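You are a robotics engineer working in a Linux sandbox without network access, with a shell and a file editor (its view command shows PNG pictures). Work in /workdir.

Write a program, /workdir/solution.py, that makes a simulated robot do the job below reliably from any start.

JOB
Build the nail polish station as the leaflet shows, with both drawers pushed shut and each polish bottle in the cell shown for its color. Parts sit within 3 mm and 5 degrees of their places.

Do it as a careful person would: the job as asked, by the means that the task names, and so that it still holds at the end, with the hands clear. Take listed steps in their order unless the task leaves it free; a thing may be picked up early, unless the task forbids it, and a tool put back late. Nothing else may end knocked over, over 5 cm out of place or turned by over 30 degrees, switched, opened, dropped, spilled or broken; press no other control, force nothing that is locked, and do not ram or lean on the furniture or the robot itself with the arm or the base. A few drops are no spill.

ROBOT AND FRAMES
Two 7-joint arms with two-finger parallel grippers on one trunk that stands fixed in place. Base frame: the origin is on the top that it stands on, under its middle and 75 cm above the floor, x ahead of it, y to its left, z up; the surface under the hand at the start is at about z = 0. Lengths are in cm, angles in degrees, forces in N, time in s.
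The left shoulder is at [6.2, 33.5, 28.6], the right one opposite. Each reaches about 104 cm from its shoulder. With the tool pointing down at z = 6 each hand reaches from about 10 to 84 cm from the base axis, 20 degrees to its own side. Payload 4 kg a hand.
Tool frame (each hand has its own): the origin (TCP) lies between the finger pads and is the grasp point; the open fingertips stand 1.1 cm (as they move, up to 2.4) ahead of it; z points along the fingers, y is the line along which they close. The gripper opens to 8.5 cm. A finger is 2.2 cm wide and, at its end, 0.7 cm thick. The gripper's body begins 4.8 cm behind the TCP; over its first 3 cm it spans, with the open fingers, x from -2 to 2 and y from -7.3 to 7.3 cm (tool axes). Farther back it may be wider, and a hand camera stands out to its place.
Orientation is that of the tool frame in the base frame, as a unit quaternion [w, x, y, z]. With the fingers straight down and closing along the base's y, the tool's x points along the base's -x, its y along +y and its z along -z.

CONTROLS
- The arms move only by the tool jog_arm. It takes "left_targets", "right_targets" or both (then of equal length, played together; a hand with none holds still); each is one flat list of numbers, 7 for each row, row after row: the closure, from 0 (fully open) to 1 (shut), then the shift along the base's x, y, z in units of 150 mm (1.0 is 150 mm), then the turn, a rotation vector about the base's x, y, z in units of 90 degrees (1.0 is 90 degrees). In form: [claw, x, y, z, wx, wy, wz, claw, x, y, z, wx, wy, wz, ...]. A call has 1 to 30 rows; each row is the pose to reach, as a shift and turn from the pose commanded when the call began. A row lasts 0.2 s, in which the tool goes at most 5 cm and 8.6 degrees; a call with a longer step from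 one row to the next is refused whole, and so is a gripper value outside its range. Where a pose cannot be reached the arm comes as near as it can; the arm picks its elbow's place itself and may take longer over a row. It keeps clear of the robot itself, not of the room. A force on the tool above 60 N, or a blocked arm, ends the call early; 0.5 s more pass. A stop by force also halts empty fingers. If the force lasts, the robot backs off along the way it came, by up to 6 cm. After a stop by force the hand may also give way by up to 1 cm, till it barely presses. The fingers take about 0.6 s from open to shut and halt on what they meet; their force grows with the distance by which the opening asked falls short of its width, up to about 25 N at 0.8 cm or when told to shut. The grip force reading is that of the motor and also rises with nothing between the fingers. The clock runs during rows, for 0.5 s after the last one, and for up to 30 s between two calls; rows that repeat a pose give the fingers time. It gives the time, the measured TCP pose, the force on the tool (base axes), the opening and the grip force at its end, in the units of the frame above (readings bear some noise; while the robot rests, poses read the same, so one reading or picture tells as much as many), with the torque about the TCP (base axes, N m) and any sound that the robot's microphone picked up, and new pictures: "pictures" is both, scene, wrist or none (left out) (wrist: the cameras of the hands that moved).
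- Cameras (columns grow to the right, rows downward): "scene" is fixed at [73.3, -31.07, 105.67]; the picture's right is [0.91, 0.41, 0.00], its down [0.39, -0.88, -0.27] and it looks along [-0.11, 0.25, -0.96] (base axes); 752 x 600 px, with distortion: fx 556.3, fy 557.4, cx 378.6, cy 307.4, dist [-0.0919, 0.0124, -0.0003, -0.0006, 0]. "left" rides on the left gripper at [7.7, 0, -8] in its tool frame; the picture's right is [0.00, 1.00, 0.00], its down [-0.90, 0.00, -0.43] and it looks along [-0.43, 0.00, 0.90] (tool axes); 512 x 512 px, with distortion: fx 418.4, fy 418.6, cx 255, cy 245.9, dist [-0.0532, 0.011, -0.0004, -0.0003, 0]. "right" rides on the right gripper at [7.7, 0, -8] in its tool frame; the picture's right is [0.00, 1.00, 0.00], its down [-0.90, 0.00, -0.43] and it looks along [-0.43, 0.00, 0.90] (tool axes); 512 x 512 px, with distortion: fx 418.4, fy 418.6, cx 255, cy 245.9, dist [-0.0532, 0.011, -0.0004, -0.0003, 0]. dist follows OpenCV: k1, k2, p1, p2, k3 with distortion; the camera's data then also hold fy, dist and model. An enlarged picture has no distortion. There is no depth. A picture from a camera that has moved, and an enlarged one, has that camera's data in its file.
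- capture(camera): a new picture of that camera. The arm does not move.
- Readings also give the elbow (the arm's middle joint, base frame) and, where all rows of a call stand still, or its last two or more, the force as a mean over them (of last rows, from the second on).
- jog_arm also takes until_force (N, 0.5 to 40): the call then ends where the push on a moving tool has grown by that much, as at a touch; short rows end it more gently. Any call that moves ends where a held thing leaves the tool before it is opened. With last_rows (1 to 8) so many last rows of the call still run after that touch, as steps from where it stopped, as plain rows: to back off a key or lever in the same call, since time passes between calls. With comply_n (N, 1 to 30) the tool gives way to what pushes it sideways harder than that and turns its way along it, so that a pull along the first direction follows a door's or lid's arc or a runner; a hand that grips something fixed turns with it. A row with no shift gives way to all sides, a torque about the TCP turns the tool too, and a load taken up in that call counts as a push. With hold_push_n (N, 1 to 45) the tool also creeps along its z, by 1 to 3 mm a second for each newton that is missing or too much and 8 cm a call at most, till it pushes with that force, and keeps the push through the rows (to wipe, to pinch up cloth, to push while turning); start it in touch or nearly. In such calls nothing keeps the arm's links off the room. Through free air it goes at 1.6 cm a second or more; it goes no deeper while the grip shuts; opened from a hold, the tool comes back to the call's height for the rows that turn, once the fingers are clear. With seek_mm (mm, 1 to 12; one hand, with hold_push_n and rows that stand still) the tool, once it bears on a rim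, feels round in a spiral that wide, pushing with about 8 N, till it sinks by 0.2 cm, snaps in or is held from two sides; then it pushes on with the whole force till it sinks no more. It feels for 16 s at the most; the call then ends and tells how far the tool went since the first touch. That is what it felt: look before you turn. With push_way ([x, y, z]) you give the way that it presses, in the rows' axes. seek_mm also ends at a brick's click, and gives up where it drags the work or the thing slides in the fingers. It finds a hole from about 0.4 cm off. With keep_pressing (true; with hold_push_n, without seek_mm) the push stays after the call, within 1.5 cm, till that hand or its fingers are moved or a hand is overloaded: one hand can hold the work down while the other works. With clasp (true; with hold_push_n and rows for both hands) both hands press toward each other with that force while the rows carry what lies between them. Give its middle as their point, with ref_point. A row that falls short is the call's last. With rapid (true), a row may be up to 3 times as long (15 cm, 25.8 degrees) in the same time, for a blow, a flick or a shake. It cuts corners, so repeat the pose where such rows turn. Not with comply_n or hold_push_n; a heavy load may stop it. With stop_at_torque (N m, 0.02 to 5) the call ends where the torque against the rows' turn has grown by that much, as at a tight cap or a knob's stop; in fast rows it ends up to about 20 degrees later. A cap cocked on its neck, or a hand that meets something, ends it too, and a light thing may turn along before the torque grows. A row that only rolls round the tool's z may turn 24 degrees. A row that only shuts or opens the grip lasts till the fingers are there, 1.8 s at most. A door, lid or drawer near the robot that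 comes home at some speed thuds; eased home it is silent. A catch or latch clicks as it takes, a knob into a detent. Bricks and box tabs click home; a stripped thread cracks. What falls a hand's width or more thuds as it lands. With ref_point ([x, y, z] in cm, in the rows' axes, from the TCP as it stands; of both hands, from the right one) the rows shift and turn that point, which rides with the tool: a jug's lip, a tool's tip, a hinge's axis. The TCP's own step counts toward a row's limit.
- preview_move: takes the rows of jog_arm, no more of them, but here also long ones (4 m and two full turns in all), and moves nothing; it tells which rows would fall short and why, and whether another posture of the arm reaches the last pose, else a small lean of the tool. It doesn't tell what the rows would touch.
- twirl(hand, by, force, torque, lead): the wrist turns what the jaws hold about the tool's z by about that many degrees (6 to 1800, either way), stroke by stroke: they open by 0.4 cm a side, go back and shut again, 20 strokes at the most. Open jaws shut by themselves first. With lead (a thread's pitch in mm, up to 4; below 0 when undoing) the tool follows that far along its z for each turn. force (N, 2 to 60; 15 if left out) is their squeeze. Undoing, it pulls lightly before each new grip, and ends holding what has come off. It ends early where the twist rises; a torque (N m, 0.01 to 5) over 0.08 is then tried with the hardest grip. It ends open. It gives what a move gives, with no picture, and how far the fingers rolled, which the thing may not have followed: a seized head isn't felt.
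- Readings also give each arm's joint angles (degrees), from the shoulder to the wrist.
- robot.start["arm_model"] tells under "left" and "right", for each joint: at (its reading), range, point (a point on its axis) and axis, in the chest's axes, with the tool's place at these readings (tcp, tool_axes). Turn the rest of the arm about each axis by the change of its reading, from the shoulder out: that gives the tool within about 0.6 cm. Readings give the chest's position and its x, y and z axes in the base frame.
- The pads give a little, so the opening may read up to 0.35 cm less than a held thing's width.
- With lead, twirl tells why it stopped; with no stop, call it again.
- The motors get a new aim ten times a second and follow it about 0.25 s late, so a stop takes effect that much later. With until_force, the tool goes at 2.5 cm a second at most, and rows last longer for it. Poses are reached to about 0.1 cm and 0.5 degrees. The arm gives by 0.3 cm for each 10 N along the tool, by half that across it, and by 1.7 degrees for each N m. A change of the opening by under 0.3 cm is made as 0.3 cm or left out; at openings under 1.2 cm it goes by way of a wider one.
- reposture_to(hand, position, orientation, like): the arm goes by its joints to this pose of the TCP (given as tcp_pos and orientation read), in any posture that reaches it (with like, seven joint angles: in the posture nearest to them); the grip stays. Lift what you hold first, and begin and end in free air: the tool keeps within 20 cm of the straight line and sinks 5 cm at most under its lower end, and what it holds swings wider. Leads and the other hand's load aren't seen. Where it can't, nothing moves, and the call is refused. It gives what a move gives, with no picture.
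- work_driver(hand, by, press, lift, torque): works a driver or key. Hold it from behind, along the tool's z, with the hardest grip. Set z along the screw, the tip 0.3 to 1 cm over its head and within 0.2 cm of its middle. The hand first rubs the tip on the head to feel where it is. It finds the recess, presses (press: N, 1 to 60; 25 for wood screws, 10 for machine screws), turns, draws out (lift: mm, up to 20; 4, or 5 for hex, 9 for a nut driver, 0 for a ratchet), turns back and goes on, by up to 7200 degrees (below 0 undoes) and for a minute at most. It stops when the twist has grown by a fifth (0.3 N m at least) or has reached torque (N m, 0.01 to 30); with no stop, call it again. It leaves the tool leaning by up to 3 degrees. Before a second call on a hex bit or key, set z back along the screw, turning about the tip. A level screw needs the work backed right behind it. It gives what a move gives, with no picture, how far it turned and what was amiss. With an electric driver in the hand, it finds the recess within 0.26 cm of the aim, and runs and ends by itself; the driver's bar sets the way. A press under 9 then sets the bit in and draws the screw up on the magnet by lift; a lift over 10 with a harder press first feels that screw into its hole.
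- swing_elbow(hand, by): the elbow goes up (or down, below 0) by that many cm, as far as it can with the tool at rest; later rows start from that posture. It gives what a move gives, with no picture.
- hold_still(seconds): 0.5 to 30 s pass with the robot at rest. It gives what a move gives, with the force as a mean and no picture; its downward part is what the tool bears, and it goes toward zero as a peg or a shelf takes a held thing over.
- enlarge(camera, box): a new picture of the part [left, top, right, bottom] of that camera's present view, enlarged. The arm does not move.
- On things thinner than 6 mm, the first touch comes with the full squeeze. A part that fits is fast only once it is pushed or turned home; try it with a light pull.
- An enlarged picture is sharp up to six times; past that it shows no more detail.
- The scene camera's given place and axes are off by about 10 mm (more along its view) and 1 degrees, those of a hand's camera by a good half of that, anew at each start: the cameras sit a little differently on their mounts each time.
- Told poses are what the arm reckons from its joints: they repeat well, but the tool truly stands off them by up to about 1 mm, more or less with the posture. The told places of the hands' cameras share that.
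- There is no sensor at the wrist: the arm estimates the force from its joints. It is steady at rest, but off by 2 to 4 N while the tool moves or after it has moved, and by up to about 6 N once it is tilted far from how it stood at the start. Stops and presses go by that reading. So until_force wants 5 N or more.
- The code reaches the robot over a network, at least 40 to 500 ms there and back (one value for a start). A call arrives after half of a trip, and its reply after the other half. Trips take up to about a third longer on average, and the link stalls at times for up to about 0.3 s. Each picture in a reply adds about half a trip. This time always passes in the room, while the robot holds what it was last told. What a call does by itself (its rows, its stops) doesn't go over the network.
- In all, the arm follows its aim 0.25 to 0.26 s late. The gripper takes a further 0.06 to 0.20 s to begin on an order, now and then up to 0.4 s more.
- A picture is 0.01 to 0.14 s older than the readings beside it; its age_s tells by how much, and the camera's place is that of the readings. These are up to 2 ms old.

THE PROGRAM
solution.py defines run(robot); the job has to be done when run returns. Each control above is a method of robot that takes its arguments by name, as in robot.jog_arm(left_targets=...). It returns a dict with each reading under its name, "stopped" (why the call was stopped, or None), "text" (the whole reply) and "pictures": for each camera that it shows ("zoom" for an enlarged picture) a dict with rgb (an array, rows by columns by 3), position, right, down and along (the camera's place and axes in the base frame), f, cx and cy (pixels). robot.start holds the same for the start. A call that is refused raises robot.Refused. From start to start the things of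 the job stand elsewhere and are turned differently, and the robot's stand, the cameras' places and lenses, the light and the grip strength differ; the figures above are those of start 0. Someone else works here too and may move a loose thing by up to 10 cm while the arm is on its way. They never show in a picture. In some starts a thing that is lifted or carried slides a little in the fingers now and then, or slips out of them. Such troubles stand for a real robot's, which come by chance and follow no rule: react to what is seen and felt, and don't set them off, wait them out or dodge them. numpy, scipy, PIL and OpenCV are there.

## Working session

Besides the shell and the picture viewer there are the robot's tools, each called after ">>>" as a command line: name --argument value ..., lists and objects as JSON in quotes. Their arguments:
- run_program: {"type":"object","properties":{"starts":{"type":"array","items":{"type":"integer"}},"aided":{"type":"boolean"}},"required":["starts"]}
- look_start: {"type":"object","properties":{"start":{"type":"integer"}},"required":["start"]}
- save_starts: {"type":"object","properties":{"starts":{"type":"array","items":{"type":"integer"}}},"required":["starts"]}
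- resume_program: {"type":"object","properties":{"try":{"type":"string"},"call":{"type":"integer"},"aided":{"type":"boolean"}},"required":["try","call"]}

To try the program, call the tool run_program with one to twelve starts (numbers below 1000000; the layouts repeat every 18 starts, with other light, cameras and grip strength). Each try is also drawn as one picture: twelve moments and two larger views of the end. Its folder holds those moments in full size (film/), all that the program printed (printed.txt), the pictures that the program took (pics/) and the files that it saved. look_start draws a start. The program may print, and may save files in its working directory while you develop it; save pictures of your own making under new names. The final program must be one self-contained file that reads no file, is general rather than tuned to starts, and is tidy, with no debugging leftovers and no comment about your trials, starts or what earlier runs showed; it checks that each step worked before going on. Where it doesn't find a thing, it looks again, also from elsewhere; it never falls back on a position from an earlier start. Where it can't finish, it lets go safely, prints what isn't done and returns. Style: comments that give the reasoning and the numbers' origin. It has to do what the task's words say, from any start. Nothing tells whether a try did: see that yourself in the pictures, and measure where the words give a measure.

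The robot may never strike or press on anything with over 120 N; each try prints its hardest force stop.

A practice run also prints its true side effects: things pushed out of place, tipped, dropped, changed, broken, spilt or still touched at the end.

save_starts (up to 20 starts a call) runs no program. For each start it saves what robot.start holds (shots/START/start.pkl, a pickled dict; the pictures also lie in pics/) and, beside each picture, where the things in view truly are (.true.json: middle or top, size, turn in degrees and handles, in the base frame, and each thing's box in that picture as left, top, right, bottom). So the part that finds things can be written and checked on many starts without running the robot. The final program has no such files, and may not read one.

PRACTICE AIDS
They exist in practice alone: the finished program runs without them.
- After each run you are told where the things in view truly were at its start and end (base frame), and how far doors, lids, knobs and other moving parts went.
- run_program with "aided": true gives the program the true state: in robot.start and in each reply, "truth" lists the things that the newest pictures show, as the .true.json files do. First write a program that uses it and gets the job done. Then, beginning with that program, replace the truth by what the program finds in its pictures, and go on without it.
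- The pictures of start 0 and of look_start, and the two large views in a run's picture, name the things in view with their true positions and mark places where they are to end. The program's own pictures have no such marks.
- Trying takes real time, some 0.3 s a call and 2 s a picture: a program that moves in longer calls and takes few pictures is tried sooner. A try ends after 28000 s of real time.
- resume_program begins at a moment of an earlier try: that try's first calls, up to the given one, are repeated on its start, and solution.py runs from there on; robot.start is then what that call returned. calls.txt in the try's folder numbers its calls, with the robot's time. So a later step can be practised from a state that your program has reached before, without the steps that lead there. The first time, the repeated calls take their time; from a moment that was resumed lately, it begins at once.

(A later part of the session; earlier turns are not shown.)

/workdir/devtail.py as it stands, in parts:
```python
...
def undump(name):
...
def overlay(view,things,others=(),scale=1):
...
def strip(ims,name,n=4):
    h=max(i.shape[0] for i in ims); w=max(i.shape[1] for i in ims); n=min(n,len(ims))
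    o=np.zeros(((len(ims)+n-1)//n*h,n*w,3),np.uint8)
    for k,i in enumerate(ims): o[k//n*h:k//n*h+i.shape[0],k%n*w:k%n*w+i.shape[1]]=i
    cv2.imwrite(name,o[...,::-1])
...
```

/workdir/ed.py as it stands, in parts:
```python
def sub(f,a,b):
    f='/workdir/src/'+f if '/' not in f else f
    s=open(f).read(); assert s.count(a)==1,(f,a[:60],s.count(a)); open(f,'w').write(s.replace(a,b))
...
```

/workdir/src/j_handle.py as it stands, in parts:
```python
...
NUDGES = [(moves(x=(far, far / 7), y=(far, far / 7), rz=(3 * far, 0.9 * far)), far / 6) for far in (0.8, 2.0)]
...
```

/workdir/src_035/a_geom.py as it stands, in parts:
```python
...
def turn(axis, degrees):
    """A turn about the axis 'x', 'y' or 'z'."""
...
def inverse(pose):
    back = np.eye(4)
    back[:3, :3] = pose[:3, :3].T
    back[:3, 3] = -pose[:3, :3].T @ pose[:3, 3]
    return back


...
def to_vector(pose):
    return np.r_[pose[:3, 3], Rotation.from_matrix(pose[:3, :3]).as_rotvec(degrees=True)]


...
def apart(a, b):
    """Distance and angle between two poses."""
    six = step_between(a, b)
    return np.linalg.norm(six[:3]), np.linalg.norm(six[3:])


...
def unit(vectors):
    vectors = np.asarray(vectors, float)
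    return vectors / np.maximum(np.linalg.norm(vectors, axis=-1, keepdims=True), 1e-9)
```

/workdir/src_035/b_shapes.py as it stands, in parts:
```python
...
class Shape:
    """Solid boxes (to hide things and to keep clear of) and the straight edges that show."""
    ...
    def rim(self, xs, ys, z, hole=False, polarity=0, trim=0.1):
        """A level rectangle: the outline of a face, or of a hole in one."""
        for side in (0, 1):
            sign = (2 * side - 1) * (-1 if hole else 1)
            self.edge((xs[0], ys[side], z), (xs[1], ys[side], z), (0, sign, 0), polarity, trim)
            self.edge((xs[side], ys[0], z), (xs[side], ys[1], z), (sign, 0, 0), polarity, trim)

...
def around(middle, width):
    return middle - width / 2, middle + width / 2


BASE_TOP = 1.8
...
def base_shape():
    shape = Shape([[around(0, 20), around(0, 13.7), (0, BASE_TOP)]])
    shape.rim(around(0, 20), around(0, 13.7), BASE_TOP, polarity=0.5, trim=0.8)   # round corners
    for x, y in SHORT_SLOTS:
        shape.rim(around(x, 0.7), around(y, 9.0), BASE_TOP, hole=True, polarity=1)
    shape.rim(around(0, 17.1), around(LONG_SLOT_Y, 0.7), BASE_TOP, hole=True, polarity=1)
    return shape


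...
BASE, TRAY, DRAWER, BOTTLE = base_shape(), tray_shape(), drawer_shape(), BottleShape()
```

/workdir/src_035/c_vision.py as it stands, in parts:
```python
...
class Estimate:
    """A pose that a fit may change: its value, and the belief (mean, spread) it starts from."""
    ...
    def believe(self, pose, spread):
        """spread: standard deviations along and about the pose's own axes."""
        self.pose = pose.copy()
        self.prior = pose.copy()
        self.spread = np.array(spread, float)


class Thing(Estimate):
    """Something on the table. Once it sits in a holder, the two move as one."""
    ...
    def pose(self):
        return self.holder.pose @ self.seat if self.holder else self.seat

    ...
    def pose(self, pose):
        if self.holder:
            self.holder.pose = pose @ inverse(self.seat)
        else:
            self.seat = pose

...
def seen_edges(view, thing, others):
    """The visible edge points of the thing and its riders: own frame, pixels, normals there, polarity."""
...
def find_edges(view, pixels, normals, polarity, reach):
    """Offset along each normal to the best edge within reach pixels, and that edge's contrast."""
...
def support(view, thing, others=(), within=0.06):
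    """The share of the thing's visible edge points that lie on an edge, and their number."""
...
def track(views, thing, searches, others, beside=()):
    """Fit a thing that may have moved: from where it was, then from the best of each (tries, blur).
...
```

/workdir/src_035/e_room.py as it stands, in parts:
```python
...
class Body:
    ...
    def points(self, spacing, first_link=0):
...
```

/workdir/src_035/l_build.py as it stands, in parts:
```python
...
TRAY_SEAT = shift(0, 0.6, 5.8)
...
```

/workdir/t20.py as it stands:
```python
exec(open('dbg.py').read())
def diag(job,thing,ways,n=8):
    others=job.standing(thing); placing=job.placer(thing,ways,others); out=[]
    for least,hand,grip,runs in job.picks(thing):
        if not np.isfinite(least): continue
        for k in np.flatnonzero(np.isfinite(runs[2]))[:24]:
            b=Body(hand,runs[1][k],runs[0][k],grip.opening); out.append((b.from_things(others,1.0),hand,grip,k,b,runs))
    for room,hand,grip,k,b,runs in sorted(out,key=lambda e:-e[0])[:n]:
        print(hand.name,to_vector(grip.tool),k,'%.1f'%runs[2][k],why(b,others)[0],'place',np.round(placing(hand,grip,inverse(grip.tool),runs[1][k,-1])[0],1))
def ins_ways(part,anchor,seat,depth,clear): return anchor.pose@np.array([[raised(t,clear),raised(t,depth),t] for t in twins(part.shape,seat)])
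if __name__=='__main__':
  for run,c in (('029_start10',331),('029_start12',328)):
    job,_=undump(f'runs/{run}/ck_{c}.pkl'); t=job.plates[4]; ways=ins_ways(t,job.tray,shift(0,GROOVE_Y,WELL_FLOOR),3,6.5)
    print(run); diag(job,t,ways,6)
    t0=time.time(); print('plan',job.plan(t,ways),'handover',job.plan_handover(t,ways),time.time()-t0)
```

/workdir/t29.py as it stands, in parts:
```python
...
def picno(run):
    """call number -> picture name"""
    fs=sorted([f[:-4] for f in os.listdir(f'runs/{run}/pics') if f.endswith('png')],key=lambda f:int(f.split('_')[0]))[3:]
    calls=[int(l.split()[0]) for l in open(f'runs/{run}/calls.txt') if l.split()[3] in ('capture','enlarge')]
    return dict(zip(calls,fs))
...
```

View /workdir/v/a.jpg

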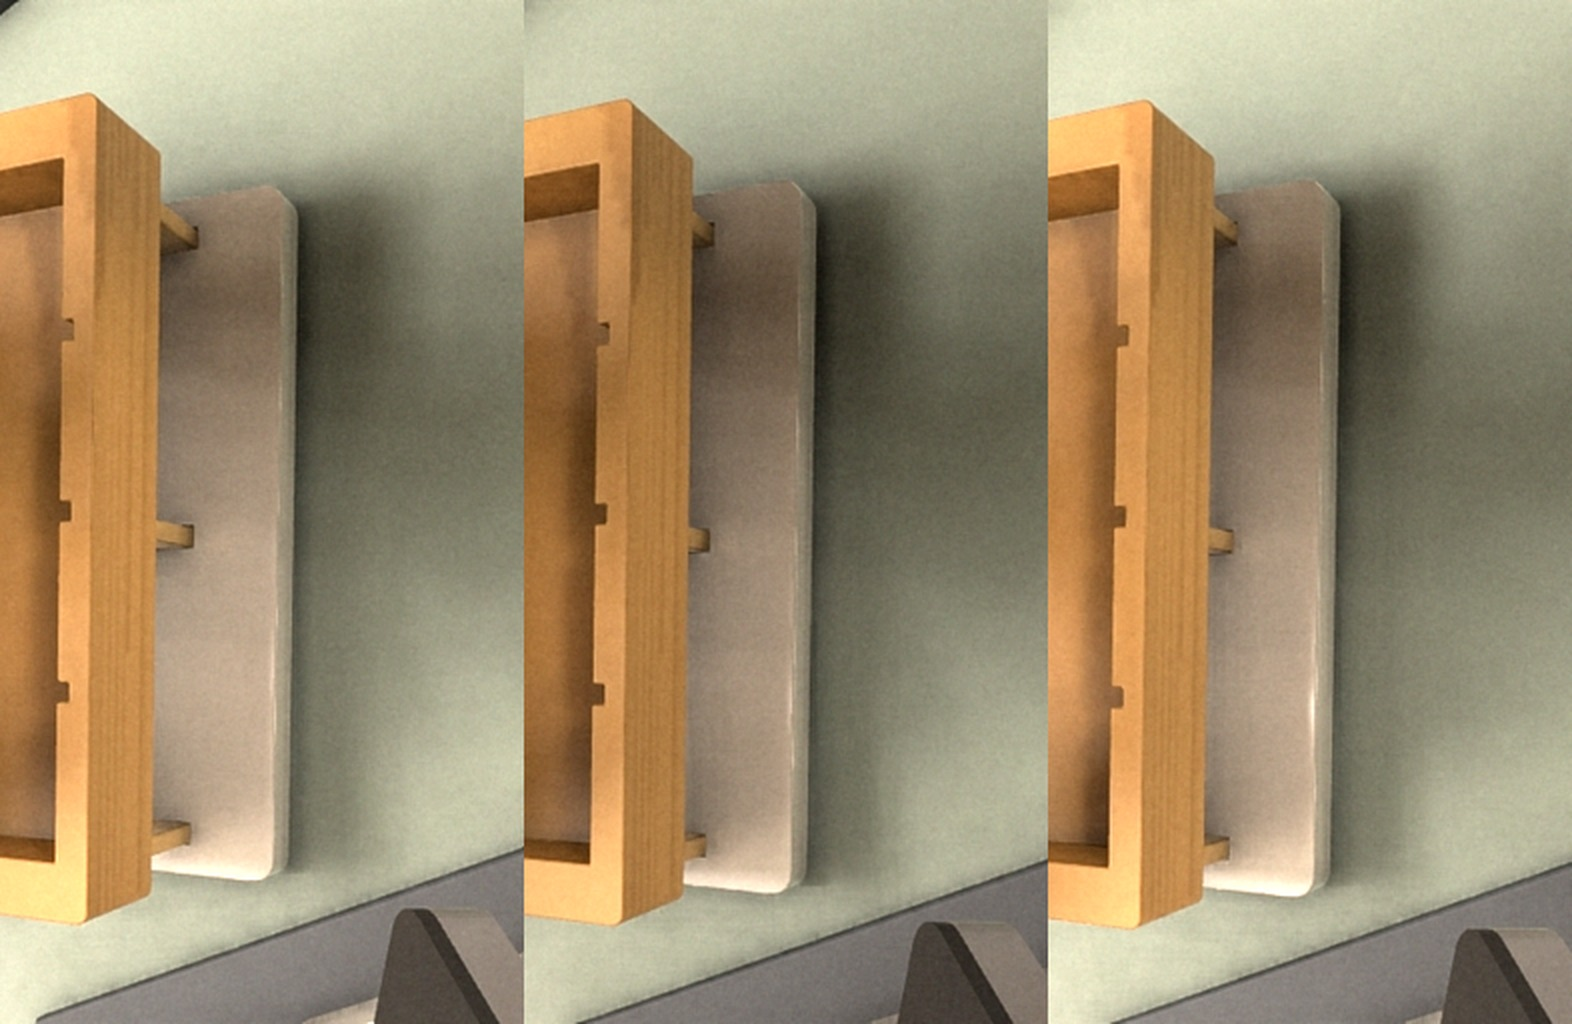

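```bash
cd /workdir; cat > t30.py <<'E'
exec(open('t29.py').read().split("if __name__=='__main__':\n  for run")[0])
def rimshape(z,inset=0):
    s=Shape([[around(0,20),around(0,13.7),(0,BASE_TOP)]]); s.rim(around(0,20),around(0,13.7),z,polarity=1,trim=0.8); return s
S={z:rimshape(z) for z in (0,0.1,0.2,0.3,0.4)}
for run in sorted(d for d in os.listdir('runs') if d[:3] in ('035',)):
    T=[l.split() for l in open(f'runs/{run}/trace.txt') if len(l.split())>4 and l[0].isdigit()]
    P=picno(run)
    for l in T:
        if l[3:6] in (['CK','the','left'],['CK','the','long']) and l[-1]=='panel':
            c=int(l[1][1:]); job,_=undump(f'runs/{run}/ck_{c}.pkl')
            name=P[c]; 
            if 'zoom' not in name and 'scene' in name: continue
            own=P[c-1]; h=job.hands['right' not in own]
            v=pic(run,name,Estimate(h.mount.pose,(.1,)*6))
            b=job.base; b.believe(b.pose,(.4,.4,.4,.5,.5,1)); sh=track([v],b,NUDGES[:1],job.things)
            el=np.degrees(np.arcsin(-unit(b.middle-v.pose[:3,3])[2]))
            out=[]
            for z,s in S.items():
                t=Thing('r',s,b.pose); o,px,n,pol=seen_edges(v,t,[x for x in job.things if x is not b])
                if len(o)<20: continue
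                ppc=v.focal[0]/np.linalg.norm(b.middle-v.pose[:3,3])
                off,con=find_edges(v,px,n,pol,0.2*ppc)
                out.append('%5.2f/%.2f'%(np.median(off)/ppc,support(v,t,[x for x in job.things if x is not b],0.08)[0]))
            print(run[4:],'%.2f el%d n%d c%.0f'%(sh,el,len(o),np.median(con)),*out)
E
python t30.py
```

```text
start22 0.99 el36 n54 c23 -0.10/0.00 -0.17/0.00 -0.08/0.94  0.01/0.94  0.10/0.89
start22 0.91 el38 n80 c11  0.01/0.01 -0.14/0.00 -0.06/1.00  0.02/1.00  0.11/0.15
start33 0.82 el52 n0 c11
start33 0.96 el38 n69 c10  0.01/0.00 -0.15/0.00 -0.06/1.00  0.02/1.00  0.10/0.20
start35 0.95 el49 n0 c10
start35 0.97 el37 n80 c7 -0.01/0.00 -0.16/0.00 -0.08/0.95  0.01/1.00  0.09/0.49
start39 0.89 el35 n41 c20 -0.05/0.00 -0.15/0.00 -0.06/1.00  0.03/1.00  0.11/0.00
start39 0.96 el68 n80 c18 -0.05/1.00 -0.03/1.00 -0.01/1.00  0.01/1.00  0.03/1.00
start51 0.94 el49 n0 c18
start51 0.95 el38 n67 c11  0.00/0.00 -0.14/0.00 -0.06/1.00  0.03/1.00  0.11/0.04
start54 0.98 el31 n54 c19 -0.07/0.17 -0.13/0.18 -0.04/0.90  0.05/0.90  0.14/0.17
start54 0.97 el51 n52 c21 -0.16/0.00 -0.09/0.83 -0.02/1.00  0.04/1.00  0.11/0.29
start55 0.89 el48 n96 c38 -0.02/0.76 -0.02/0.75 -0.02/0.94 -0.01/0.94 -0.01/0.94
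start55 0.95 el38 n80 c9  0.00/0.00 -0.14/0.00 -0.06/1.00  0.02/1.00  0.10/0.17
start56 0.97 el54 n54 c37 -0.03/1.00 -0.03/1.00 -0.03/1.00 -0.03/1.00 -0.02/1.00
start56 0.93 el68 n80 c10 -0.07/1.00 -0.05/1.00 -0.03/1.00 -0.01/1.00  0.01/1.00
start60 0.99 el38 n54 c27 -0.12/0.00 -0.15/0.00 -0.07/0.98  0.02/0.98  0.10/0.94
start60 0.93 el38 n80 c12 -0.03/0.00 -0.13/0.00 -0.05/1.00  0.03/1.00  0.12/0.07
start61 0.97 el47 n81 c39 -0.05/0.97 -0.05/1.00 -0.05/1.00 -0.04/1.00 -0.04/0.94
start61 0.97 el50 n80 c20  0.02/0.78 -0.12/0.03 -0.06/1.00  0.02/1.00  0.09/0.88
start64 0.99 el55 n0 c20
start64 0.97 el43 n80 c27 -0.03/0.01 -0.16/0.01 -0.08/0.95  0.00/0.95  0.08/0.94
start67 0.96 el37 n134 c15 -0.09/0.43 -0.06/0.60 -0.03/1.00  0.02/1.00  0.06/0.66
start67 0.96 el33 n78 c21 -0.02/0.76 -0.14/0.07 -0.06/1.00  0.03/1.00  0.12/0.00
```

```bash
cd /workdir; cat src/h_survey.py
```

```text
# --------------------------------------------------------------------------
# What is where on the table.
# --------------------------------------------------------------------------

FLAT = (1, 1, 0.1, 0.3, 0.3, 3)     # spreads of a pose that is roughly known and lies flat
LOOSE = (1, 1, 0.6, 4, 4, 4)        # of one that may also lean on the edge of the mat
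FALLEN = (0.3, 0.3, 0.3, 0.7, 0.7, 0.7)     # of a loose plate, whose lean a single view can't tell
STANDING, LYING = (0.5, 0.5, 0.1, 1, 1, 0.1), (0.15, 0.5, 0.5, 10, 2, 0.1)      # of a bottle


class Surveyor(Looker):
    """Finds the things, and finds them again when they have moved."""

    surveyed = False

    def survey(self):
        """Find everything, and how each camera really sits."""
        self.things = list(self.trunk)
        for hand in self.hands:     # nothing on the table is known yet: go over all of it
            hand.line(raised(hand.tool, max(40 - hand.tool[2, 3], 0)))
        self.clear_view()
        view = self.picture()
        self.scene_cast = view.cast = colour_cast(view)
        self.find_leaflet(view)
        self.base = self.add('base', BASE)
        self.locate(self.base)
        for hand in self.hands:
            self.calibrate(hand)
            self.park(hand)

        # The base, now well known, places the scene camera; rack and mat give its tilt and scale.
        view = self.picture()
        self.find_rack(view)
        seen = Thing('base', BASE, self.base.pose)
        search([view], seen, moves(x=(4, 0.25), y=(4, 0.25), rz=(3, 1.5)), 0.25)
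        correction = self.base.pose @ inverse(seen.pose)
        self.scene_mount.pose = inverse(view.told) @ correction @ view.pose
        views = [view] + [self.close_up(None, thing.corners) for thing in (self.base, self.rack)]
        for each in views:
            each.mount = self.scene_mount
        for thing in (self.rack, self.mat, self.leaflet):
            thing.believe(correction @ thing.pose, (2, 2, 0.05, 0.1, 0.1, 3))
        fit([(each, thing) for each in views for thing in (self.base, self.rack, self.mat)],
            [self.scene_mount, self.rack, self.mat], self.things, (1, 0.6, 0.4, 0.25, 0.15, 0.1))
        self.fit_leaflet(view)
        self.find_basket(view)
        self.tray = self.add('tray', TRAY)
        self.drawers = [self.add('drawer', DRAWER) for _ in range(2)]
        self.bottles = {colour: self.add(f'{colour} bottle', BOTTLE) for colour in COLOURS}
        for thing in self.loose():
            self.find_in(view, None, thing) or self.locate(thing)
        self.surveyed = True

    def add(self, name, shape, pose=NOWHERE):
        self.things.append(Thing(name, shape, pose))
        return self.things[-1]

    def loose(self):
        return [thing for thing in self.standing() if thing.shape in (TRAY, DRAWER, BOTTLE) and not thing.holder]

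    def floor_at(self, x, y, margin=0.0):
        """The height of what a thing at that place stands on."""
        heights = [thing.shape.size[2] for thing in self.things if thing.shape in (RACK, MAT, BASE)
                   and box_distance((x, y, 0.5), thing.pose, thing.shape.boxes) < margin]
        return max(heights, default=0.0)

    def lies_open(self, thing):
        """Whether a thing is a plate that has fallen over, and not so that its foot is caught in a slot of the rack."""
        x, y, _ = min(thing.corners, key=lambda corner: corner[2])
        return thing.shape in PLATES and lean_of(thing.pose) > (70 if self.floor_at(x, y) == RACK.size[2] else 30)

    def clear_view(self):
        for hand in self.hands:
            self.park(hand)

    def calibrate(self, hand):
        """Find how the camera sits on its mount, from its own fingers and from the base seen from four sides."""
        hand.set_gap(FULL_GAP)
        for _ in range(3):
            centre, views = apply(self.base.pose, (0, 0, BASE_TOP)), []
            heading = np.degrees(np.arctan2(*(centre - hand.chain.shoulder)[1::-1]))
            # From one elevation alone, a twist of the camera would look like a turn of the base.
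            for side, elevation in ((50, 45), (130, 90), (230, 90), (310, 45)):
                poses = (camera_on(centre, heading + side + aside, elevation + steeper, 30)
                         for steeper in (0, 15) for aside in (0, 25, -25))
                if self.go_and_see(hand, poses):
                    views.append(hand.picture())
            if self.fit_mount(hand, views):
                hand.cast = np.median([colour_cast(view) for view in views], axis=0)
                return
            self.locate(self.base)
        raise Trouble(f'the {hand.name} camera gets no clear view of the base')

    def fit_mount(self, hand, views):
        """Fit the base in each view alone, then find the one mount and base that explain them all."""
        base, start, shown = self.base, levelled(self.base.pose, 0), {}
        for view in views:
            view.mount = hand.mount
            seen = Thing('base', BASE, start, (2, 2, 2, 2, 2, 3))
            search([view], seen, moves(x=(4.5, 0.3), y=(4.5, 0.3), z=(2, 0.5), rz=(4, 2)), 0.4)
            fit([(view, seen)], [seen], reaches=(0.4, 0.4, 0.25, 0.15, 0.08))
            TRACE('seen', seen, [], support(view, seen)[0])  # DEV
            if support(view, seen)[0] > 0.75:
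                shown[view] = view.project(seen.corners)
        if len(shown) < 3:
            return False

        def misses(change):
            base.pose, hand.mount.pose = start @ from_vector(change[:6]), from_vector(change[6:])
            pixels = [view.project(base.corners) - corners for view, corners in shown.items()]
            return np.r_[np.ravel(pixels) / 3, change / np.r_[FLAT, hand.mount.spread]]

        misses(least_squares(misses, np.zeros(12)).x)
        base.believe(levelled(base.pose, 0), FLAT)
        # The base alone leaves the fingers up to 4 mm off, enough to strain a part in its slot.
        pairs, offsets = [], []
        for view in shown:
            pads = Thing('pads', OPEN_PADS, view.told @ inverse(CAMERA))
            seen = Thing('pads', OPEN_PADS, pads.pose)
            search([view], seen, moves(x=(0.6, 0.06), y=(0.6, 0.06), z=(0.6, 0.1)), 0.06)
            pairs += [(view, base), (view, pads)]
            offsets.append((inverse(seen.pose) @ pads.pose)[:3, 3])
        hand.mount.pose = inverse(CAMERA) @ shift(*np.median(offsets, axis=0)) @ CAMERA @ hand.mount.pose
        fit(pairs, [base, hand.mount], reaches=(0.4, 0.3, 0.25, 0.15, 0.08, 0.06))
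        TRACE('calibrate', base, views, to_vector(hand.mount.pose), to_vector(base.pose), [support(*pair)[0] for pair in pairs])  # DEV
        return np.mean([support(view, thing, within=0.2)[0] for view, thing in pairs]) > 0.8

    def find_leaflet(self, view):
        """Of the outlines that would suit the leaflet, its own is the one around all the print."""
        grey = view.smooth.mean(axis=2)
        ground = cv2.morphologyEx(grey, cv2.MORPH_CLOSE, np.ones((7, 7)))
        ink = np.float32((grey < 0.85 * ground) & (ground > np.percentile(grey, 70)))
        poses, printed = sweep(view, LEAFLET, range(1, 26, 4), 1.0, count=40), []
        for pose in poses:
            outline = cv2.convexHull(view.project(apply(pose, LEAFLET.points)).astype(np.int32))
            printed.append(np.sum(ink * cv2.fillConvexPoly(np.zeros_like(ink), outline, 1)))
        self.leaflet = self.add('leaflet', LEAFLET, poses[np.argmax(np.array(printed) > 0.85 * max(printed))])
        self.fit_leaflet(view)

    def fit_leaflet(self, view):
        self.leaflet.believe(levelled(self.leaflet.pose, 0), (2, 2, 0.2, 2, 0.3, 3))
        fit([(view, self.leaflet)], [self.leaflet], reaches=(1.5, 1, 0.6, 0.4))

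    def find_rack(self, view):
        """Rack and mat are dark slabs of about one size. The rack is the one with the flat parts."""
        self.rack = self.add('rack', RACK)
        self.plates = [self.add(name, shape) for name, shape, _ in RACKED]
        for plate, (_, _, seat) in zip(self.plates, RACKED):
            plate.sit_in(self.rack, seat)
        slabs, tried = sweep(view, MAT, [0.8], 0.7, 0.2, count=24), []
        for pose in slabs[:8]:      # each slab is listed in up to four turns
            self.rack.believe(levelled(pose, 0), FLAT)
            search([view], self.rack, moves(x=(1.5, 0.25), y=(2, 0.25), rz=(3, 1)), 0.25, self.things)
            fit([(view, self.rack)], [self.rack], self.things)
            tried.append((support(view, self.rack, self.things)[0], self.rack.pose))
        share, self.rack.pose = max(tried, key=lambda entry: entry[0])
        TRACE('rack', self.rack, [view], [entry[0] for entry in tried])  # DEV
        mats = [pose for pose in slabs if apart(pose, self.rack.pose)[0] > 20]
        if share < 0.55 or not mats:
            raise Trouble('the rack with the flat parts and the mat are not to be seen')
        # The table's edge against the dark floor looks like a slab's too. The mat has the rack's colour.
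        logs = np.log(view.smooth + 4)
        logs -= np.median(logs[cover(view, [self.rack])], axis=0)
        slate = (np.abs(logs.mean(axis=2)) < 0.4) & (np.ptp(logs, axis=2) < 0.15)

        def likeness(pose):
            inside = cover(view, [Thing('mat', MAT, pose)])
            beside = (cv2.dilate(np.uint8(inside), np.ones((21, 21))) > 0) & ~inside
            return slate[inside].sum() - slate[beside].sum()

        alike = np.array([likeness(pose) for pose in mats])
        self.mat = self.add('mat', MAT, levelled(mats[np.argmax(alike >= 0.6 * alike.max())], 0))
        fit([(view, self.mat)], [self.mat], reaches=(1, 0.6, 0.4))

    def find_basket(self, view):
        """The basket is white like much else, but the towel in it is the one large orange patch."""
        _, _, sizes, centres = cv2.connectedComponentsWithStats(np.uint8(coloured(view, 'orange')))
        if len(sizes) > 1 and sizes[1:, cv2.CC_STAT_AREA].max() > 1200:     # about 40 square cm
            x, y, _ = view.on_plane(centres[1 + sizes[1:, cv2.CC_STAT_AREA].argmax()], 5.0)
            self.add('basket', BASKET, shift(x, y) @ turn('z', yaw_of(self.rack.pose)))

    def locate(self, thing):
        """Find a thing wherever it is: by the scene camera, else by the hands' from all over the table."""
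        if thing.holder:
            return self.locate(thing.holder)
        self.clear_view()
        if not thing.lost:
            if thing.shape in (BASE, RACK, TRAY, DRAWER) and self.settle(
                    [self.close_up(None, box_about(thing.middle, thing.radius + 2))], thing, 1.5):
                return
            thing.lose()
        if self.find_in(self.picture(), None, thing):
            return
        spots = [np.array((x, y, 0.0)) for x in (25, 50, 75) for y in (-45, -15, 15, 45)]
        for spot in sorted(spots, key=lambda spot: np.linalg.norm(spot - thing.last[:3, 3])):
            hand = self.hands[int(spot[1] < 0)]
            if self.go_and_see(hand, self.viewpoints(hand, spot[None], (60, 80), (45,))):
                if self.find_in(self.picture(hand), hand, thing):
                    return
            self.park(hand)
        raise Trouble(f'the {thing.name} is nowhere to be seen')

    def find_in(self, view, hand, thing):
        """Look for the thing all over a view that the camera still has. Returns whether it is there."""
        if thing.shape is BOTTLE:
            found = self.find_bottle(view, thing) and self.find_bottle(self.close_up(hand, box_about(thing.middle, 6)), thing)
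        elif thing.shape in PLATES:
            found = any(self.find_plate(spot, thing) for spot in self.strange_spots(view, hand, thing))
        else:
            found = self.find_upright(view, hand, thing)
        if not found:
            thing.pose = NOWHERE
        return found

    def find_upright(self, view, hand, thing):
        # Once the tray is on the base, it is the tray that shows from above.
        roof = next((rider for rider in thing.riders if rider.shape is TRAY), thing)
        lift = roof.seat[2, 3] if roof.holder else 0.0 if thing.shape in (BASE, RACK) else 0.5
        top = roof.shape.size[2]
        for pose in sweep(view, roof.shape, [top], 0.3, lift):
            roof.pose = pose
            # One like it, or anything else that is known to be there, rules the place out.
            if all(box_distance(apply(pose, (0, 0, top / 2)), other.pose, other.shape.boxes) > 0
                   and apart(pose, other.pose)[0] > 5 for other in self.standing(thing)
                   if other.shape not in (MAT, RACK, BOTTLE, *PLATES) and not other.holder):
                close = self.close_up(hand, box_about(thing.middle, thing.radius))
                if self.settle([close], thing, 1.0):
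                    if thing.shape is DRAWER:   # its rim is the same both ways round; its knob tells the front
                        thing.pose = max(thing.pose, thing.pose @ turn('z', 180), key=functools.partial(brass, close))
                    return True
        return False

    def strange_spots(self, view, hand, plate):
        """Where a view shows something that may be the lost plate, the nearest to its last place first."""
        per_cm = view.focal[0] / view.pose[2, 3]
        patches = cv2.blur(np.maximum(strange(view, self.standing(plate)), 0), (int(3 * per_cm),) * 2)
        # On edge it hardly shows from above. But it stays on edge only if it fell no way at all.
        last = np.r_[plate.last[:2, 3], 2.0]
        spots = [] if hand else [(10.0, last)]
        for _ in range(3):
            _, peak, _, pixel = cv2.minMaxLoc(patches)
            cv2.circle(patches, pixel, int(plate.radius * per_cm), 0, -1)
            spot = view.on_plane(np.array(pixel), 2.0)
            if peak > 0.3 and self.within_table(spot) > -15:
                spots.append((np.linalg.norm(spot - last), spot))
        return [spot for _, spot in sorted(spots, key=lambda entry: entry[0])]

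    def find_plate(self, spot, plate):
        """Look at a spot from three sides for a plate that lies, leans or stands there."""
        plate.pose, views, room = NOWHERE, [], box_about(spot + UP, plate.radius)
        hand = self.hands[int(spot[1] < 0)]
        self.clear_view()
        scene = self.close_up(None, box_about(spot, plate.radius + 3))
        for _ in range(2):
            def merit(eye):
                return min(np.linalg.norm(unit(eye - spot) - unit(view.pose[:3, 3] - spot)) for view in [scene] + views)
            if self.go_and_see(hand, self.viewpoints(hand, room * (1, 1, 0) + 2 * UP, (55, 70), (22 + plate.radius,),
                                                     [self.body(self.other(hand))], merit)):
                views.append(self.picture(hand))
        return self.fit_plate(views + [scene], spot, plate)

    def fit_plate(self, views, spot, plate):
        others, mounts = self.standing(plate), [view.mount.pose for view in views]
        plate.pose = levelled(plate.last, self.floor_at(*plate.last[:2, 3]))
        search(views, plate, moves(x=(2, 0.25), y=(2, 0.125), z=(0.8, 0.8), rz=(20, 2)), 0.2, others)
        fallen = match_patches(views, [strange(view, others) for view in views], plate.shape, spot)
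        best = (0.0, NOWHERE)
        for guess in (plate.pose, fallen, fallen @ upturned(plate.shape)):
            for view, mount in zip(views, mounts):
                view.mount.pose = mount
            plate.believe(guess, (1, 1, 1, 8, 5, 5))
            track(views, plate, [(moves(x=(0.6, 0.15), y=(0.6, 0.15), z=(0.6, 0.15), rx=(8, 4)), 0.15)], others)
            shares = [share for share, count in (support(view, plate, others, 0.08) for view in views) if count > 30]
            TRACE('plate', plate, views, to_vector(plate.pose), shares)  # DEV
            # It mustn't be one of its kind that is known already.
            if len(shares) > 1 and min(shares) > 0.55 and all(
                    box_distance(plate.middle, other.pose, other.shape.boxes) > 0.1 for other in others
                    if other.shape in PLATES):
                # Only the notches tell top from bottom. Without any, the upper edge is the top.
                best = max(best, (np.mean(shares) + 0.02 * plate.pose[2, 2], plate.pose), key=lambda entry: entry[0])
        plate.pose = best[1]
        if self.lies_open(plate):       # from so far off, it may seem to lie up to 4 mm inside the ground
            plate.pose = raised(plate.pose, np.clip(max(self.floor_at(x, y) - z for x, y, z in plate.corners), 0, 0.4))
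        return best[0] > 0.7

    def find_bottle(self, view, bottle, within=None):
        """Find a bottle by its colour, if asked only near where it was. Returns whether it is there."""
        allowed = ~cover(view, [thing for thing in self.things if thing.shape in (LEAFLET, BASKET)])
        if within:
            allowed &= cover(view, [Thing('', Shape([[around(0, 2 * within)] * 3]), shift(*bottle.middle))])
        # Seen from aside, a standing bottle covers much the same patch as a lying one: the edges decide.
        best, others = (0.0, bottle.pose), self.standing(bottle)
        guesses = [(overlap, self.grounded(view, pose)) for overlap, pose
                   in spot_bottle(view, bottle.name.split()[0], self.floor_at, allowed) if overlap > 0.35]
        if within and guesses:
            guesses.append((max(overlap for overlap, _ in guesses), bottle.pose))
        for overlap, pose in guesses:
            if np.linalg.norm(pose[:2, 3] - (40, 0)) < 75:      # things beyond the table have colours too
                bottle.believe(pose, STANDING if lean_of(pose) < 45 else LYING)
                fit([(view, bottle)], [bottle], others, (0.5, 0.3, 0.2, 0.12, 0.08))
                score = overlap + support(view, bottle, others)[0]
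                TRACE('bottle', bottle, [], lean_of(pose), overlap, score - overlap)  # DEV
                best = max(best, (score, bottle.pose), key=lambda entry: entry[0])
        bottle.pose = best[1]
        return best[0] > 0

    def grounded(self, view, pose):
        """A bottle's pose, slid along the line of sight till it rests on what is there."""
        flask, height = apply(pose, (0, 0, 2)), 2.0 if lean_of(pose) < 45 else BOTTLE_RADIUS
        x, y, _ = view.on_plane(view.project(flask), height + 1)
        # One that stands beside a slab keeps its radius away from it: the line is drawn half way.
        return shift(*view.on_plane(view.project(flask), height + self.floor_at(x, y, BOTTLE_RADIUS / 2)) - flask) @ pose

    def settle(self, views, thing, within):
        """Fit a thing that rests within some cm of where it is thought. Returns whether it does."""
        others, before = self.standing(), thing.pose
        level = inverse(thing.pose) @ levelled(thing.pose, thing.pose[2, 3])
        search(views, thing, level @ moves(x=(within, 0.15), y=(within, 0.15), rz=(4, 2)) @ inverse(level), 0.2, others)
        if thing.shape in (BASE, RACK):     # their free height takes up the error in the camera's own
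            thing.believe(levelled(thing.pose, 0), (1, 1, 3, 0.3, 0.3, 3))
        else:
            thing.believe(thing.pose, FALLEN if thing.shape in PLATES else LOOSE)
        fit([(view, thing) for view in views], [thing], others, (0.4, 0.4, 0.25, 0.15, 0.08, 0.06))
        share, count = support(views[-1], thing, others, 0.1)
        TRACE('settle', thing, views, share, count)  # DEV
        if thing.shape in (BASE, RACK):
            thing.pose = levelled(thing.pose, 0)
        if share > 0.6 and count > 30:
            return True
        thing.pose = before
        return False
```

```bash
cd /workdir; cat src/g_find.py
```

```text
# --------------------------------------------------------------------------
# Finding things anywhere in a picture.
# --------------------------------------------------------------------------

def sweep(view, shape, heights, cell, lift=0.0, count=6):
    """The upright poses, lift above the table, at which the shape's level edges fit best.

    The picture is laid flat at each of the edges' heights and turned step by step. The edges
    then run along rows and columns, and a correlation scores all places at once.
    """
    half = int(65 / cell)
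    grid = np.stack(np.meshgrid(*[np.arange(-half, half + 1) * cell] * 2), axis=-1)
    size = int(np.abs(shape.points[:, :2]).max() / cell) + 1
    best = []
    for yaw in np.arange(0, 90, 3):
        frame = shift(47, 0, lift) @ turn('z', yaw)
        scores = np.zeros((4,) + grid.shape[:2], np.float32)
        for height in heights:
            pixels = view.project(apply(frame, np.dstack([grid, np.full(grid.shape[:2], height)])))
            flat = np.log(view.colours(pixels) + 8)
            steps = [np.roll(flat, -1, axis) - np.roll(flat, 1, axis) for axis in (1, 0)]
            seen = view.inside(pixels, 3)
            rise = [np.tanh(step.mean(axis=2) / 0.2) * seen for step in steps]
            change = [np.tanh(np.linalg.norm(step, axis=2) / 0.4) * seen for step in steps]
            level = (np.abs(shape.along[:, 2]) < 0.9) & (np.abs(shape.points[:, 2] - height) < cell)
            for quarter in range(4):
                spin = turn('z', 90 * quarter)
                spots = np.round(apply(spin, shape.points[level])[:, 1::-1] / cell).astype(int) + size
                outward, polarity = apply(spin, shape.outward[level]).round(), np.sign(shape.polarity[level])
                # An edge of known sense scores by its sign; any other by running the right way.
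                for channel, weights in ((rise[0], -outward[:, 0] * polarity), (rise[1], -outward[:, 1] * polarity),
                                         (change[0] - change[1], np.where(outward[:, 0], 1, -1) * (polarity == 0))):
                    if np.any(weights):
                        kernel = np.zeros((2 * size + 1,) * 2, np.float32)
                        np.add.at(kernel, tuple(spots.T), weights)
                        scores[quarter] += cv2.filter2D(channel, -1, kernel, borderType=cv2.BORDER_CONSTANT)
        for quarter, score in enumerate(scores):
            for _ in range(3):
                _, peak, _, (column, row) = cv2.minMaxLoc(score)
                best.append((peak, frame @ shift(*grid[row, column]) @ turn('z', 90 * quarter)))
                cv2.circle(score, (column, row), int(4 / cell), 0, -1)
    poses = []
    for _, pose in sorted(best, key=lambda entry: -entry[0]):
        if len(poses) < count and all(np.any(np.array(apart(pose, kept)) > (3, 20)) for kept in poses):
            poses.append(pose)
    return poses


def colour_cast(view):
    """Gains that make white things white. The table, a pale green, is the greenest large area."""
    green = np.log(view.smooth + 4) @ (-0.5, 1, -0.5)
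    table = np.median(view.smooth[green > np.percentile(green, 85)], axis=0)
    return table[1] / table * (0.98, 1.0, 0.93)


# Range of hue and least saturation, measured on the bottles in dim and in overexposed pictures.
# Bamboo has orange's hue or nearly, but is paler.
COLOURS = {'red': (348, 370, 0.42), 'orange': (13, 30, 0.57), 'yellow': (41, 68, 0.42), 'green': (85, 150, 0.27),
           'teal': (160, 200, 0.33), 'blue': (205, 238, 0.36), 'purple': (243, 284, 0.24), 'pink': (287, 346, 0.16)}


def coloured(view, colour):
    """A mask of the pixels that have the colour."""
    # The cameras flatten what is nearly too bright, which would turn orange yellow and pink purple.
    bright = view.smooth + 1.2 * np.maximum(view.smooth - 220, 0)
    hue, saturation, value = cv2.split(cv2.cvtColor(np.float32(bright * view.cast), cv2.COLOR_RGB2HSV))
    low, high, least = COLOURS[colour]
    return ((hue - low) % 360 < high - low) & (saturation > least) & (value > 40)


def brass(view, drawer):
    """How much of the knob's place, for a drawer at that pose, has the colour of brass."""
    red, green, blue = (view.colours(view.project(apply(drawer, box_about((0, -5.9, 2.0), 0.4, 5)))) * view.cast + 10).T
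    # Greener than bamboo, which may stand right beside it.
    return np.mean((green > 1.35 * blue) & (red > green) & (red < 1.35 * green))


def cover(view, things):
    """A mask of the pixels that lie within the outlines of the things' boxes."""
    mask = np.zeros(view.rgb.shape[:2], np.uint8)
    for thing in things:
        points = apply(inverse(view.pose) @ thing.pose, box_points(thing.shape.boxes, 3))
        points = points[np.abs(points[:, :2]).max(axis=1) < 1.5 * points[:, 2]]     # in front of the lens
        if len(points):
            cv2.fillConvexPoly(mask, cv2.convexHull(view.pixels(points).astype(np.int32)), 1)
    return mask > 0


def strange(view, things):
    """For each pixel: 1 if it shows bamboo or white plastic that none of the things explains, -1 if bare ground.

    Both are told from the ground they lie on, rack, mat or table, by being lighter or warmer than it.
    """
    logs = np.log(view.smooth * view.cast + 4)
    light, warmth = logs.mean(axis=2), logs[..., 0] - logs[..., 2]
    slabs = cover(view, [thing for thing in things if thing.shape in (RACK, MAT)])
    green = np.uint8((logs @ (-0.5, 1, -0.5) > 0.025) & (logs[..., 1] > logs[..., 0]))
    green = cv2.morphologyEx(green, cv2.MORPH_OPEN, np.ones((5, 5))) > 0
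    ground = np.zeros(slabs.shape, np.uint8)    # the floor beyond the table is brown too, and says nothing
    if np.any(green | slabs):
        cv2.fillConvexPoly(ground, cv2.convexHull(cv2.findNonZero(np.uint8(green | slabs))), 1)
    marks = np.zeros(slabs.shape, np.float32)
    for region, sample, lighter in ((slabs, slabs, 0.35), ((ground > 0) & ~slabs, green & ~slabs, 0.17)):
        if sample.any():
            odd = (light > np.median(light[sample]) + lighter) | (warmth > np.median(warmth[sample]) + 0.3)
            marks[region] = np.where(odd & ~(green & slabs), 1, -1)[region]
    known = cover(view, [thing for thing in things if thing.shape not in (RACK, MAT)])
    marks[(cv2.dilate(np.uint8(known), np.ones((5, 5))) > 0) & (marks > 0)] = 0
    return marks


def match_patches(views, marks, shape, spot):
    """The pose near the spot, any way up, at which the shape covers most marked and least bare pixels.

    Thousands of poses are tried; the best are kept and scattered ever more narrowly.
    """
    chance, count, size = np.random.default_rng(0), 3000, shape.size
    inside = np.array(list(itertools.product(np.linspace(-0.46, 0.46, 13), (0.0,), np.linspace(-0.44, 0.44, 7)))) * size
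    inside[:, 1] = 0.45 * size[1] * (-1) ** np.arange(len(inside))
    marks = [cv2.GaussianBlur(each, (0, 0), 2) for each in marks]
    places = spot + chance.uniform(-1, 1, (count, 3)) * (3, 3, 1.5)
    spins = Rotation.from_quat(chance.normal(size=(count, 4)))
    for spread in np.geomspace(1, 0.04, 14):
        axes, scores = spins.as_matrix(), np.zeros(count)
        for view, each in zip(views, marks):
            pixels = np.float32(view.project(inside @ axes.transpose(0, 2, 1) + places[:, None]))
            sight = np.einsum('ni,nij->nj', unit(view.pose[:3, 3] - places), axes)
            scores += np.abs(sight) @ (size.prod() / size) * cv2.remap(each, pixels, None, cv2.INTER_LINEAR).mean(axis=1)
        best = np.argsort(-scores)[np.arange(count) % 100]
        pose = make_pose(places[best[0]], axes[best[0]]) @ shift(*-shape.middle)
        places = places[best] + chance.normal(0, spread, (count, 3))
        spins = spins[best] * Rotation.from_rotvec(chance.normal(0, 15 * spread, (count, 3)), degrees=True)
    return pose


def upturned(shape):
    """A plate's pose, in its own frame, when turned over onto its top edge."""
    return shift(0, 0, shape.size[2]) @ turn('x', 180)


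BOTTLE_RADIUS = 1.7


def lying(x, y, floor, heading):
    """The pose of a bottle that lies with its flask at (x, y), the cap toward heading."""
    return shift(x, y, floor + BOTTLE_RADIUS) @ turn('z', heading) @ turn('y', 90) @ shift(0, 0, -2)


def spot_bottle(view, colour, floor_at, allowed):
    """The poses that overlap a patch of the colour best, as (share, pose): standing, cap away, cap nearer."""
    per_cm = view.focal[0] * max(-view.pose[2, 2], 0.5) / (view.pose[2, 3] - 2.5)
    scale = min(1.0, 9 / per_cm)    # 9 pixels to the cm are enough
    per_cm *= scale
    patches = cv2.resize(np.float32(coloured(view, colour) & allowed), None, fx=scale, fy=scale,
                         interpolation=cv2.INTER_AREA)
    # Closing fills the holes that lettering and highlights leave.
    patches = cv2.morphologyEx(patches, cv2.MORPH_CLOSE, np.ones((2 * int(0.4 * per_cm) + 1,) * 2))
    peaks = cv2.blur(patches, (int(2.5 * per_cm),) * 2) - cv2.blur(patches, (int(9 * per_cm),) * 2)
    border, play, best = int(9 * per_cm), int(2.5 * per_cm), [(0.0, None)] * 3
    patches = cv2.copyMakeBorder(patches, *[border] * 4, cv2.BORDER_CONSTANT)
    for _ in range(4):
        _, peak, _, (column, row) = cv2.minMaxLoc(peaks)
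        if peak < 0.15:
            break
        cv2.circle(peaks, (column, row), int(4 * per_cm), 0, -1)
        pixel = (np.array([column, row]) + 0.5) / scale - 0.5
        x, y, _ = view.on_plane(pixel, 2.5)
        floor, window = floor_at(x, y), patches[row:row + 2 * border, column:column + 2 * border]
        for pose in [shift(x, y, floor)] + [lying(x, y, floor, heading) for heading in range(0, 360, 15)]:
            inside = np.zeros((2 * (border - play),) * 2, np.float32)
            for _, pixels in BOTTLE.hulls(view, inverse(view.pose) @ pose):
                cv2.fillConvexPoly(inside, np.int32(16 * ((pixels - pixel) * scale + border - play)), 1, shift=4)
            _, shared, _, spot = cv2.minMaxLoc(cv2.matchTemplate(window, inside, cv2.TM_CCORR))
            overlap = shared / (inside.sum() + window.sum() - shared)
            kind = 0 if lean_of(pose) < 45 else 1 + int(pose[:3, 2] @ (view.pose - pose)[:3, 3] > 0)
            if overlap > best[kind][0]:
                moved = view.on_plane(pixel + np.subtract(spot, play) / scale, 2.5) - (x, y, 2.5)
                best[kind] = overlap, shift(*moved) @ pose
    return best
```

```bash
cd /workdir; python - <<'E'
from ed import *
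sub('b_shapes.py',"""    shape.rim(around(0, 20), around(0, 13.7), BASE_TOP, polarity=0.5, trim=0.8)   # round corners
""","""    shape.rim(around(0, 20), around(0, 13.7), BASE_TOP, polarity=0.5, trim=0.8)   # round corners
    # Where its side is lit like its top, only the shadow under its rounded foot shows.
    shape.rim(around(0, 20), around(0, 13.7), 0.27, polarity=1, trim=0.8)
""")
sub('h_survey.py',"""            roof.pose = pose
""","""            roof.pose = pose
            if thing.riders and apart(thing.pose, thing.last)[1] > 90:      # nudged, perhaps, but not turned round
                roof.pose = pose @ turn('z', 180)
""")
E
cat > t31.py <<'E'
exec(open('t29.py').read().split("if __name__=='__main__':\n  for run")[0])
import copy
OLD=copy.deepcopy(BASE); k=np.abs(OLD.points[:,2]-0.27)>0.01
for a in ('points','along','outward','polarity'): setattr(OLD,a,getattr(OLD,a)[k])
for run in sorted(d for d in os.listdir('runs') if d[:3] in sys.argv[1:]):
    T=[l.split() for l in open(f'runs/{run}/trace.txt') if len(l.split())>4 and l[0].isdigit()]
    P=picno(run)
    ck=[l for l in T if l[3:]==['CK','over','tray']]
    l=[l for l in T if l[3:5]==['home','tray']]
    if not l: continue
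    c=int(l[0][1][1:]); out=[]
    for shape in (OLD,BASE):
        job,_=undump(f'runs/{run}/ck_{ck[0][1][1:]}.pkl'); b=job.base; b.shape=shape
        h=job.hands['right' not in P[c-1]]
        v=pic(run,P[c],Estimate(h.mount.pose,(.1,)*6)); start=b.pose
        job.tray.believe(b.pose@TRAY_SEAT,(.5,.5,.5,.5,.5,1)); track([v],job.tray,NUDGES,[])
        b.believe(b.pose,(0.3, 0.3, 0.15, 0.3, 0.3, 1)); sh=track([v],b,NUDGES,job.things)
        out.append('%.2f/%d %s'%(sh,support(v,b,job.things)[1],to_vector(inverse(b.pose@TRAY_SEAT)@job.tray.pose)[:3]))
    print(run,*out)
E
python t31.py 034 035
```

```text
034_start19 0.89/197 [0.02 0.01 0.01] 0.89/319 [0.02 0 0.02]
034_start21 0.91/168 [0.02 0.08 0.1] 0.93/244 [0.02 0.07 0.06]
034_start22 0.83/205 [-0.08 -0.14 -0.04] 0.94/335 [-0.04 0.03 -0.01]
034_start23 0.96/159 [0.05 0.08 -0.18] 0.98/288 [-0.12 0.05 -0.04]
034_start26 0.99/172 [0.03 0.04 -0.01] 0.99/252 [0.03 0.04 0]
034_start27 0.97/124 [-0.01 -0.03 0.02] 0.98/204 [-0.01 -0.02 0.01]
034_start29 0.93/153 [0.04 0.14 0.07] 1.00/232 [0.03 0.14 0.03]
034_start33 0.87/163 [-0.25 0.05 -0.21] 0.82/290 [0.02 0.02 -0.02]
034_start34 0.89/158 [0.32 -0 -0.04] 0.89/281 [0.05 0 -0.05]
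034_start35 0.89/198 [0.14 0.08 0.25] 0.93/331 [0.16 0.1 0.26]
034_start39 0.75/153 [-0.04 0.09 0] 0.79/232 [0.01 0.04 0.06]
034_start47 0.90/154 [0.05 0.02 0.04] 0.98/233 [0.05 0.06 0.03]
035_start22 0.79/201 [0.06 -0.05 0.04] 0.89/326 [0.09 0.07 0.02]
035_start33 0.90/169 [-0.09 0.02 -0.14] 0.82/303 [0.03 -0.01 -0.03]
035_start35 0.92/198 [0.19 0.08 0.23] 0.94/331 [0.21 0.11 0.25]
035_start39 0.73/131 [0 0 0.21] 0.83/208 [0.03 -0.06 0.23]
035_start51 0.89/148 [-0.03 0.03 0.22] 0.85/277 [0.17 0.04 0.18]
035_start54 0.97/132 [0.02 0.05 0.06] 0.97/154 [0.02 0.05 0.06]
035_start55 0.97/173 [-0.08 0.04 0.04] 0.98/307 [-0.07 0.04 0.05]
035_start56 0.97/175 [-0.03 0.01 0] 0.98/254 [-0.03 0.01 -0]
035_start60 0.93/141 [-0.06 0.04 0.06] 0.77/274 [0.13 0.04 -0.01]
035_start61 0.99/124 [-0.04 -0.05 0.02] 1.00/204 [-0.04 -0.05 0.01]
035_start64 0.89/176 [-0.02 -0.02 0.07] 0.91/256 [-0.01 -0.03 0.05]
035_start67 0.97/151 [0.06 -0.02 0.02] 0.92/281 [0.07 -0.02 -0.01]
```

```bash
cd /workdir; cat > t32.py <<'E'
exec(open('t29.py').read().split("if __name__=='__main__':\n  for run")[0])
ims=[]
for run in sys.argv[1:]:
    T=[l.split() for l in open(f'runs/{run}/trace.txt') if len(l.split())>4 and l[0].isdigit()]
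    P=picno(run)
    ck=[l for l in T if l[3:]==['CK','over','tray']]
    l=[l for l in T if l[3:5]==['home','tray']]
    c=int(l[0][1][1:]); out=[]
    job,_=undump(f'runs/{run}/ck_{ck[0][1][1:]}.pkl'); b=job.base
    h=job.hands['right' not in P[c-1]]
    v=pic(run,P[c],Estimate(h.mount.pose,(.1,)*6)); start=b.pose
    job.tray.believe(b.pose@TRAY_SEAT,(.5,.5,.5,.5,.5,1)); track([v],job.tray,NUDGES,[])
    b.believe(b.pose,(0.3, 0.3, 0.15, 0.3, 0.3, 1)); sh=track([v],b,NUDGES,job.things)
    ims.append(overlay(v,[b],job.things,1.5))
strip(ims,'v/a.jpg',2)
E
python t32.py 035_start60 035_start33 035_start39 035_start51
```

```text
(no output)
```

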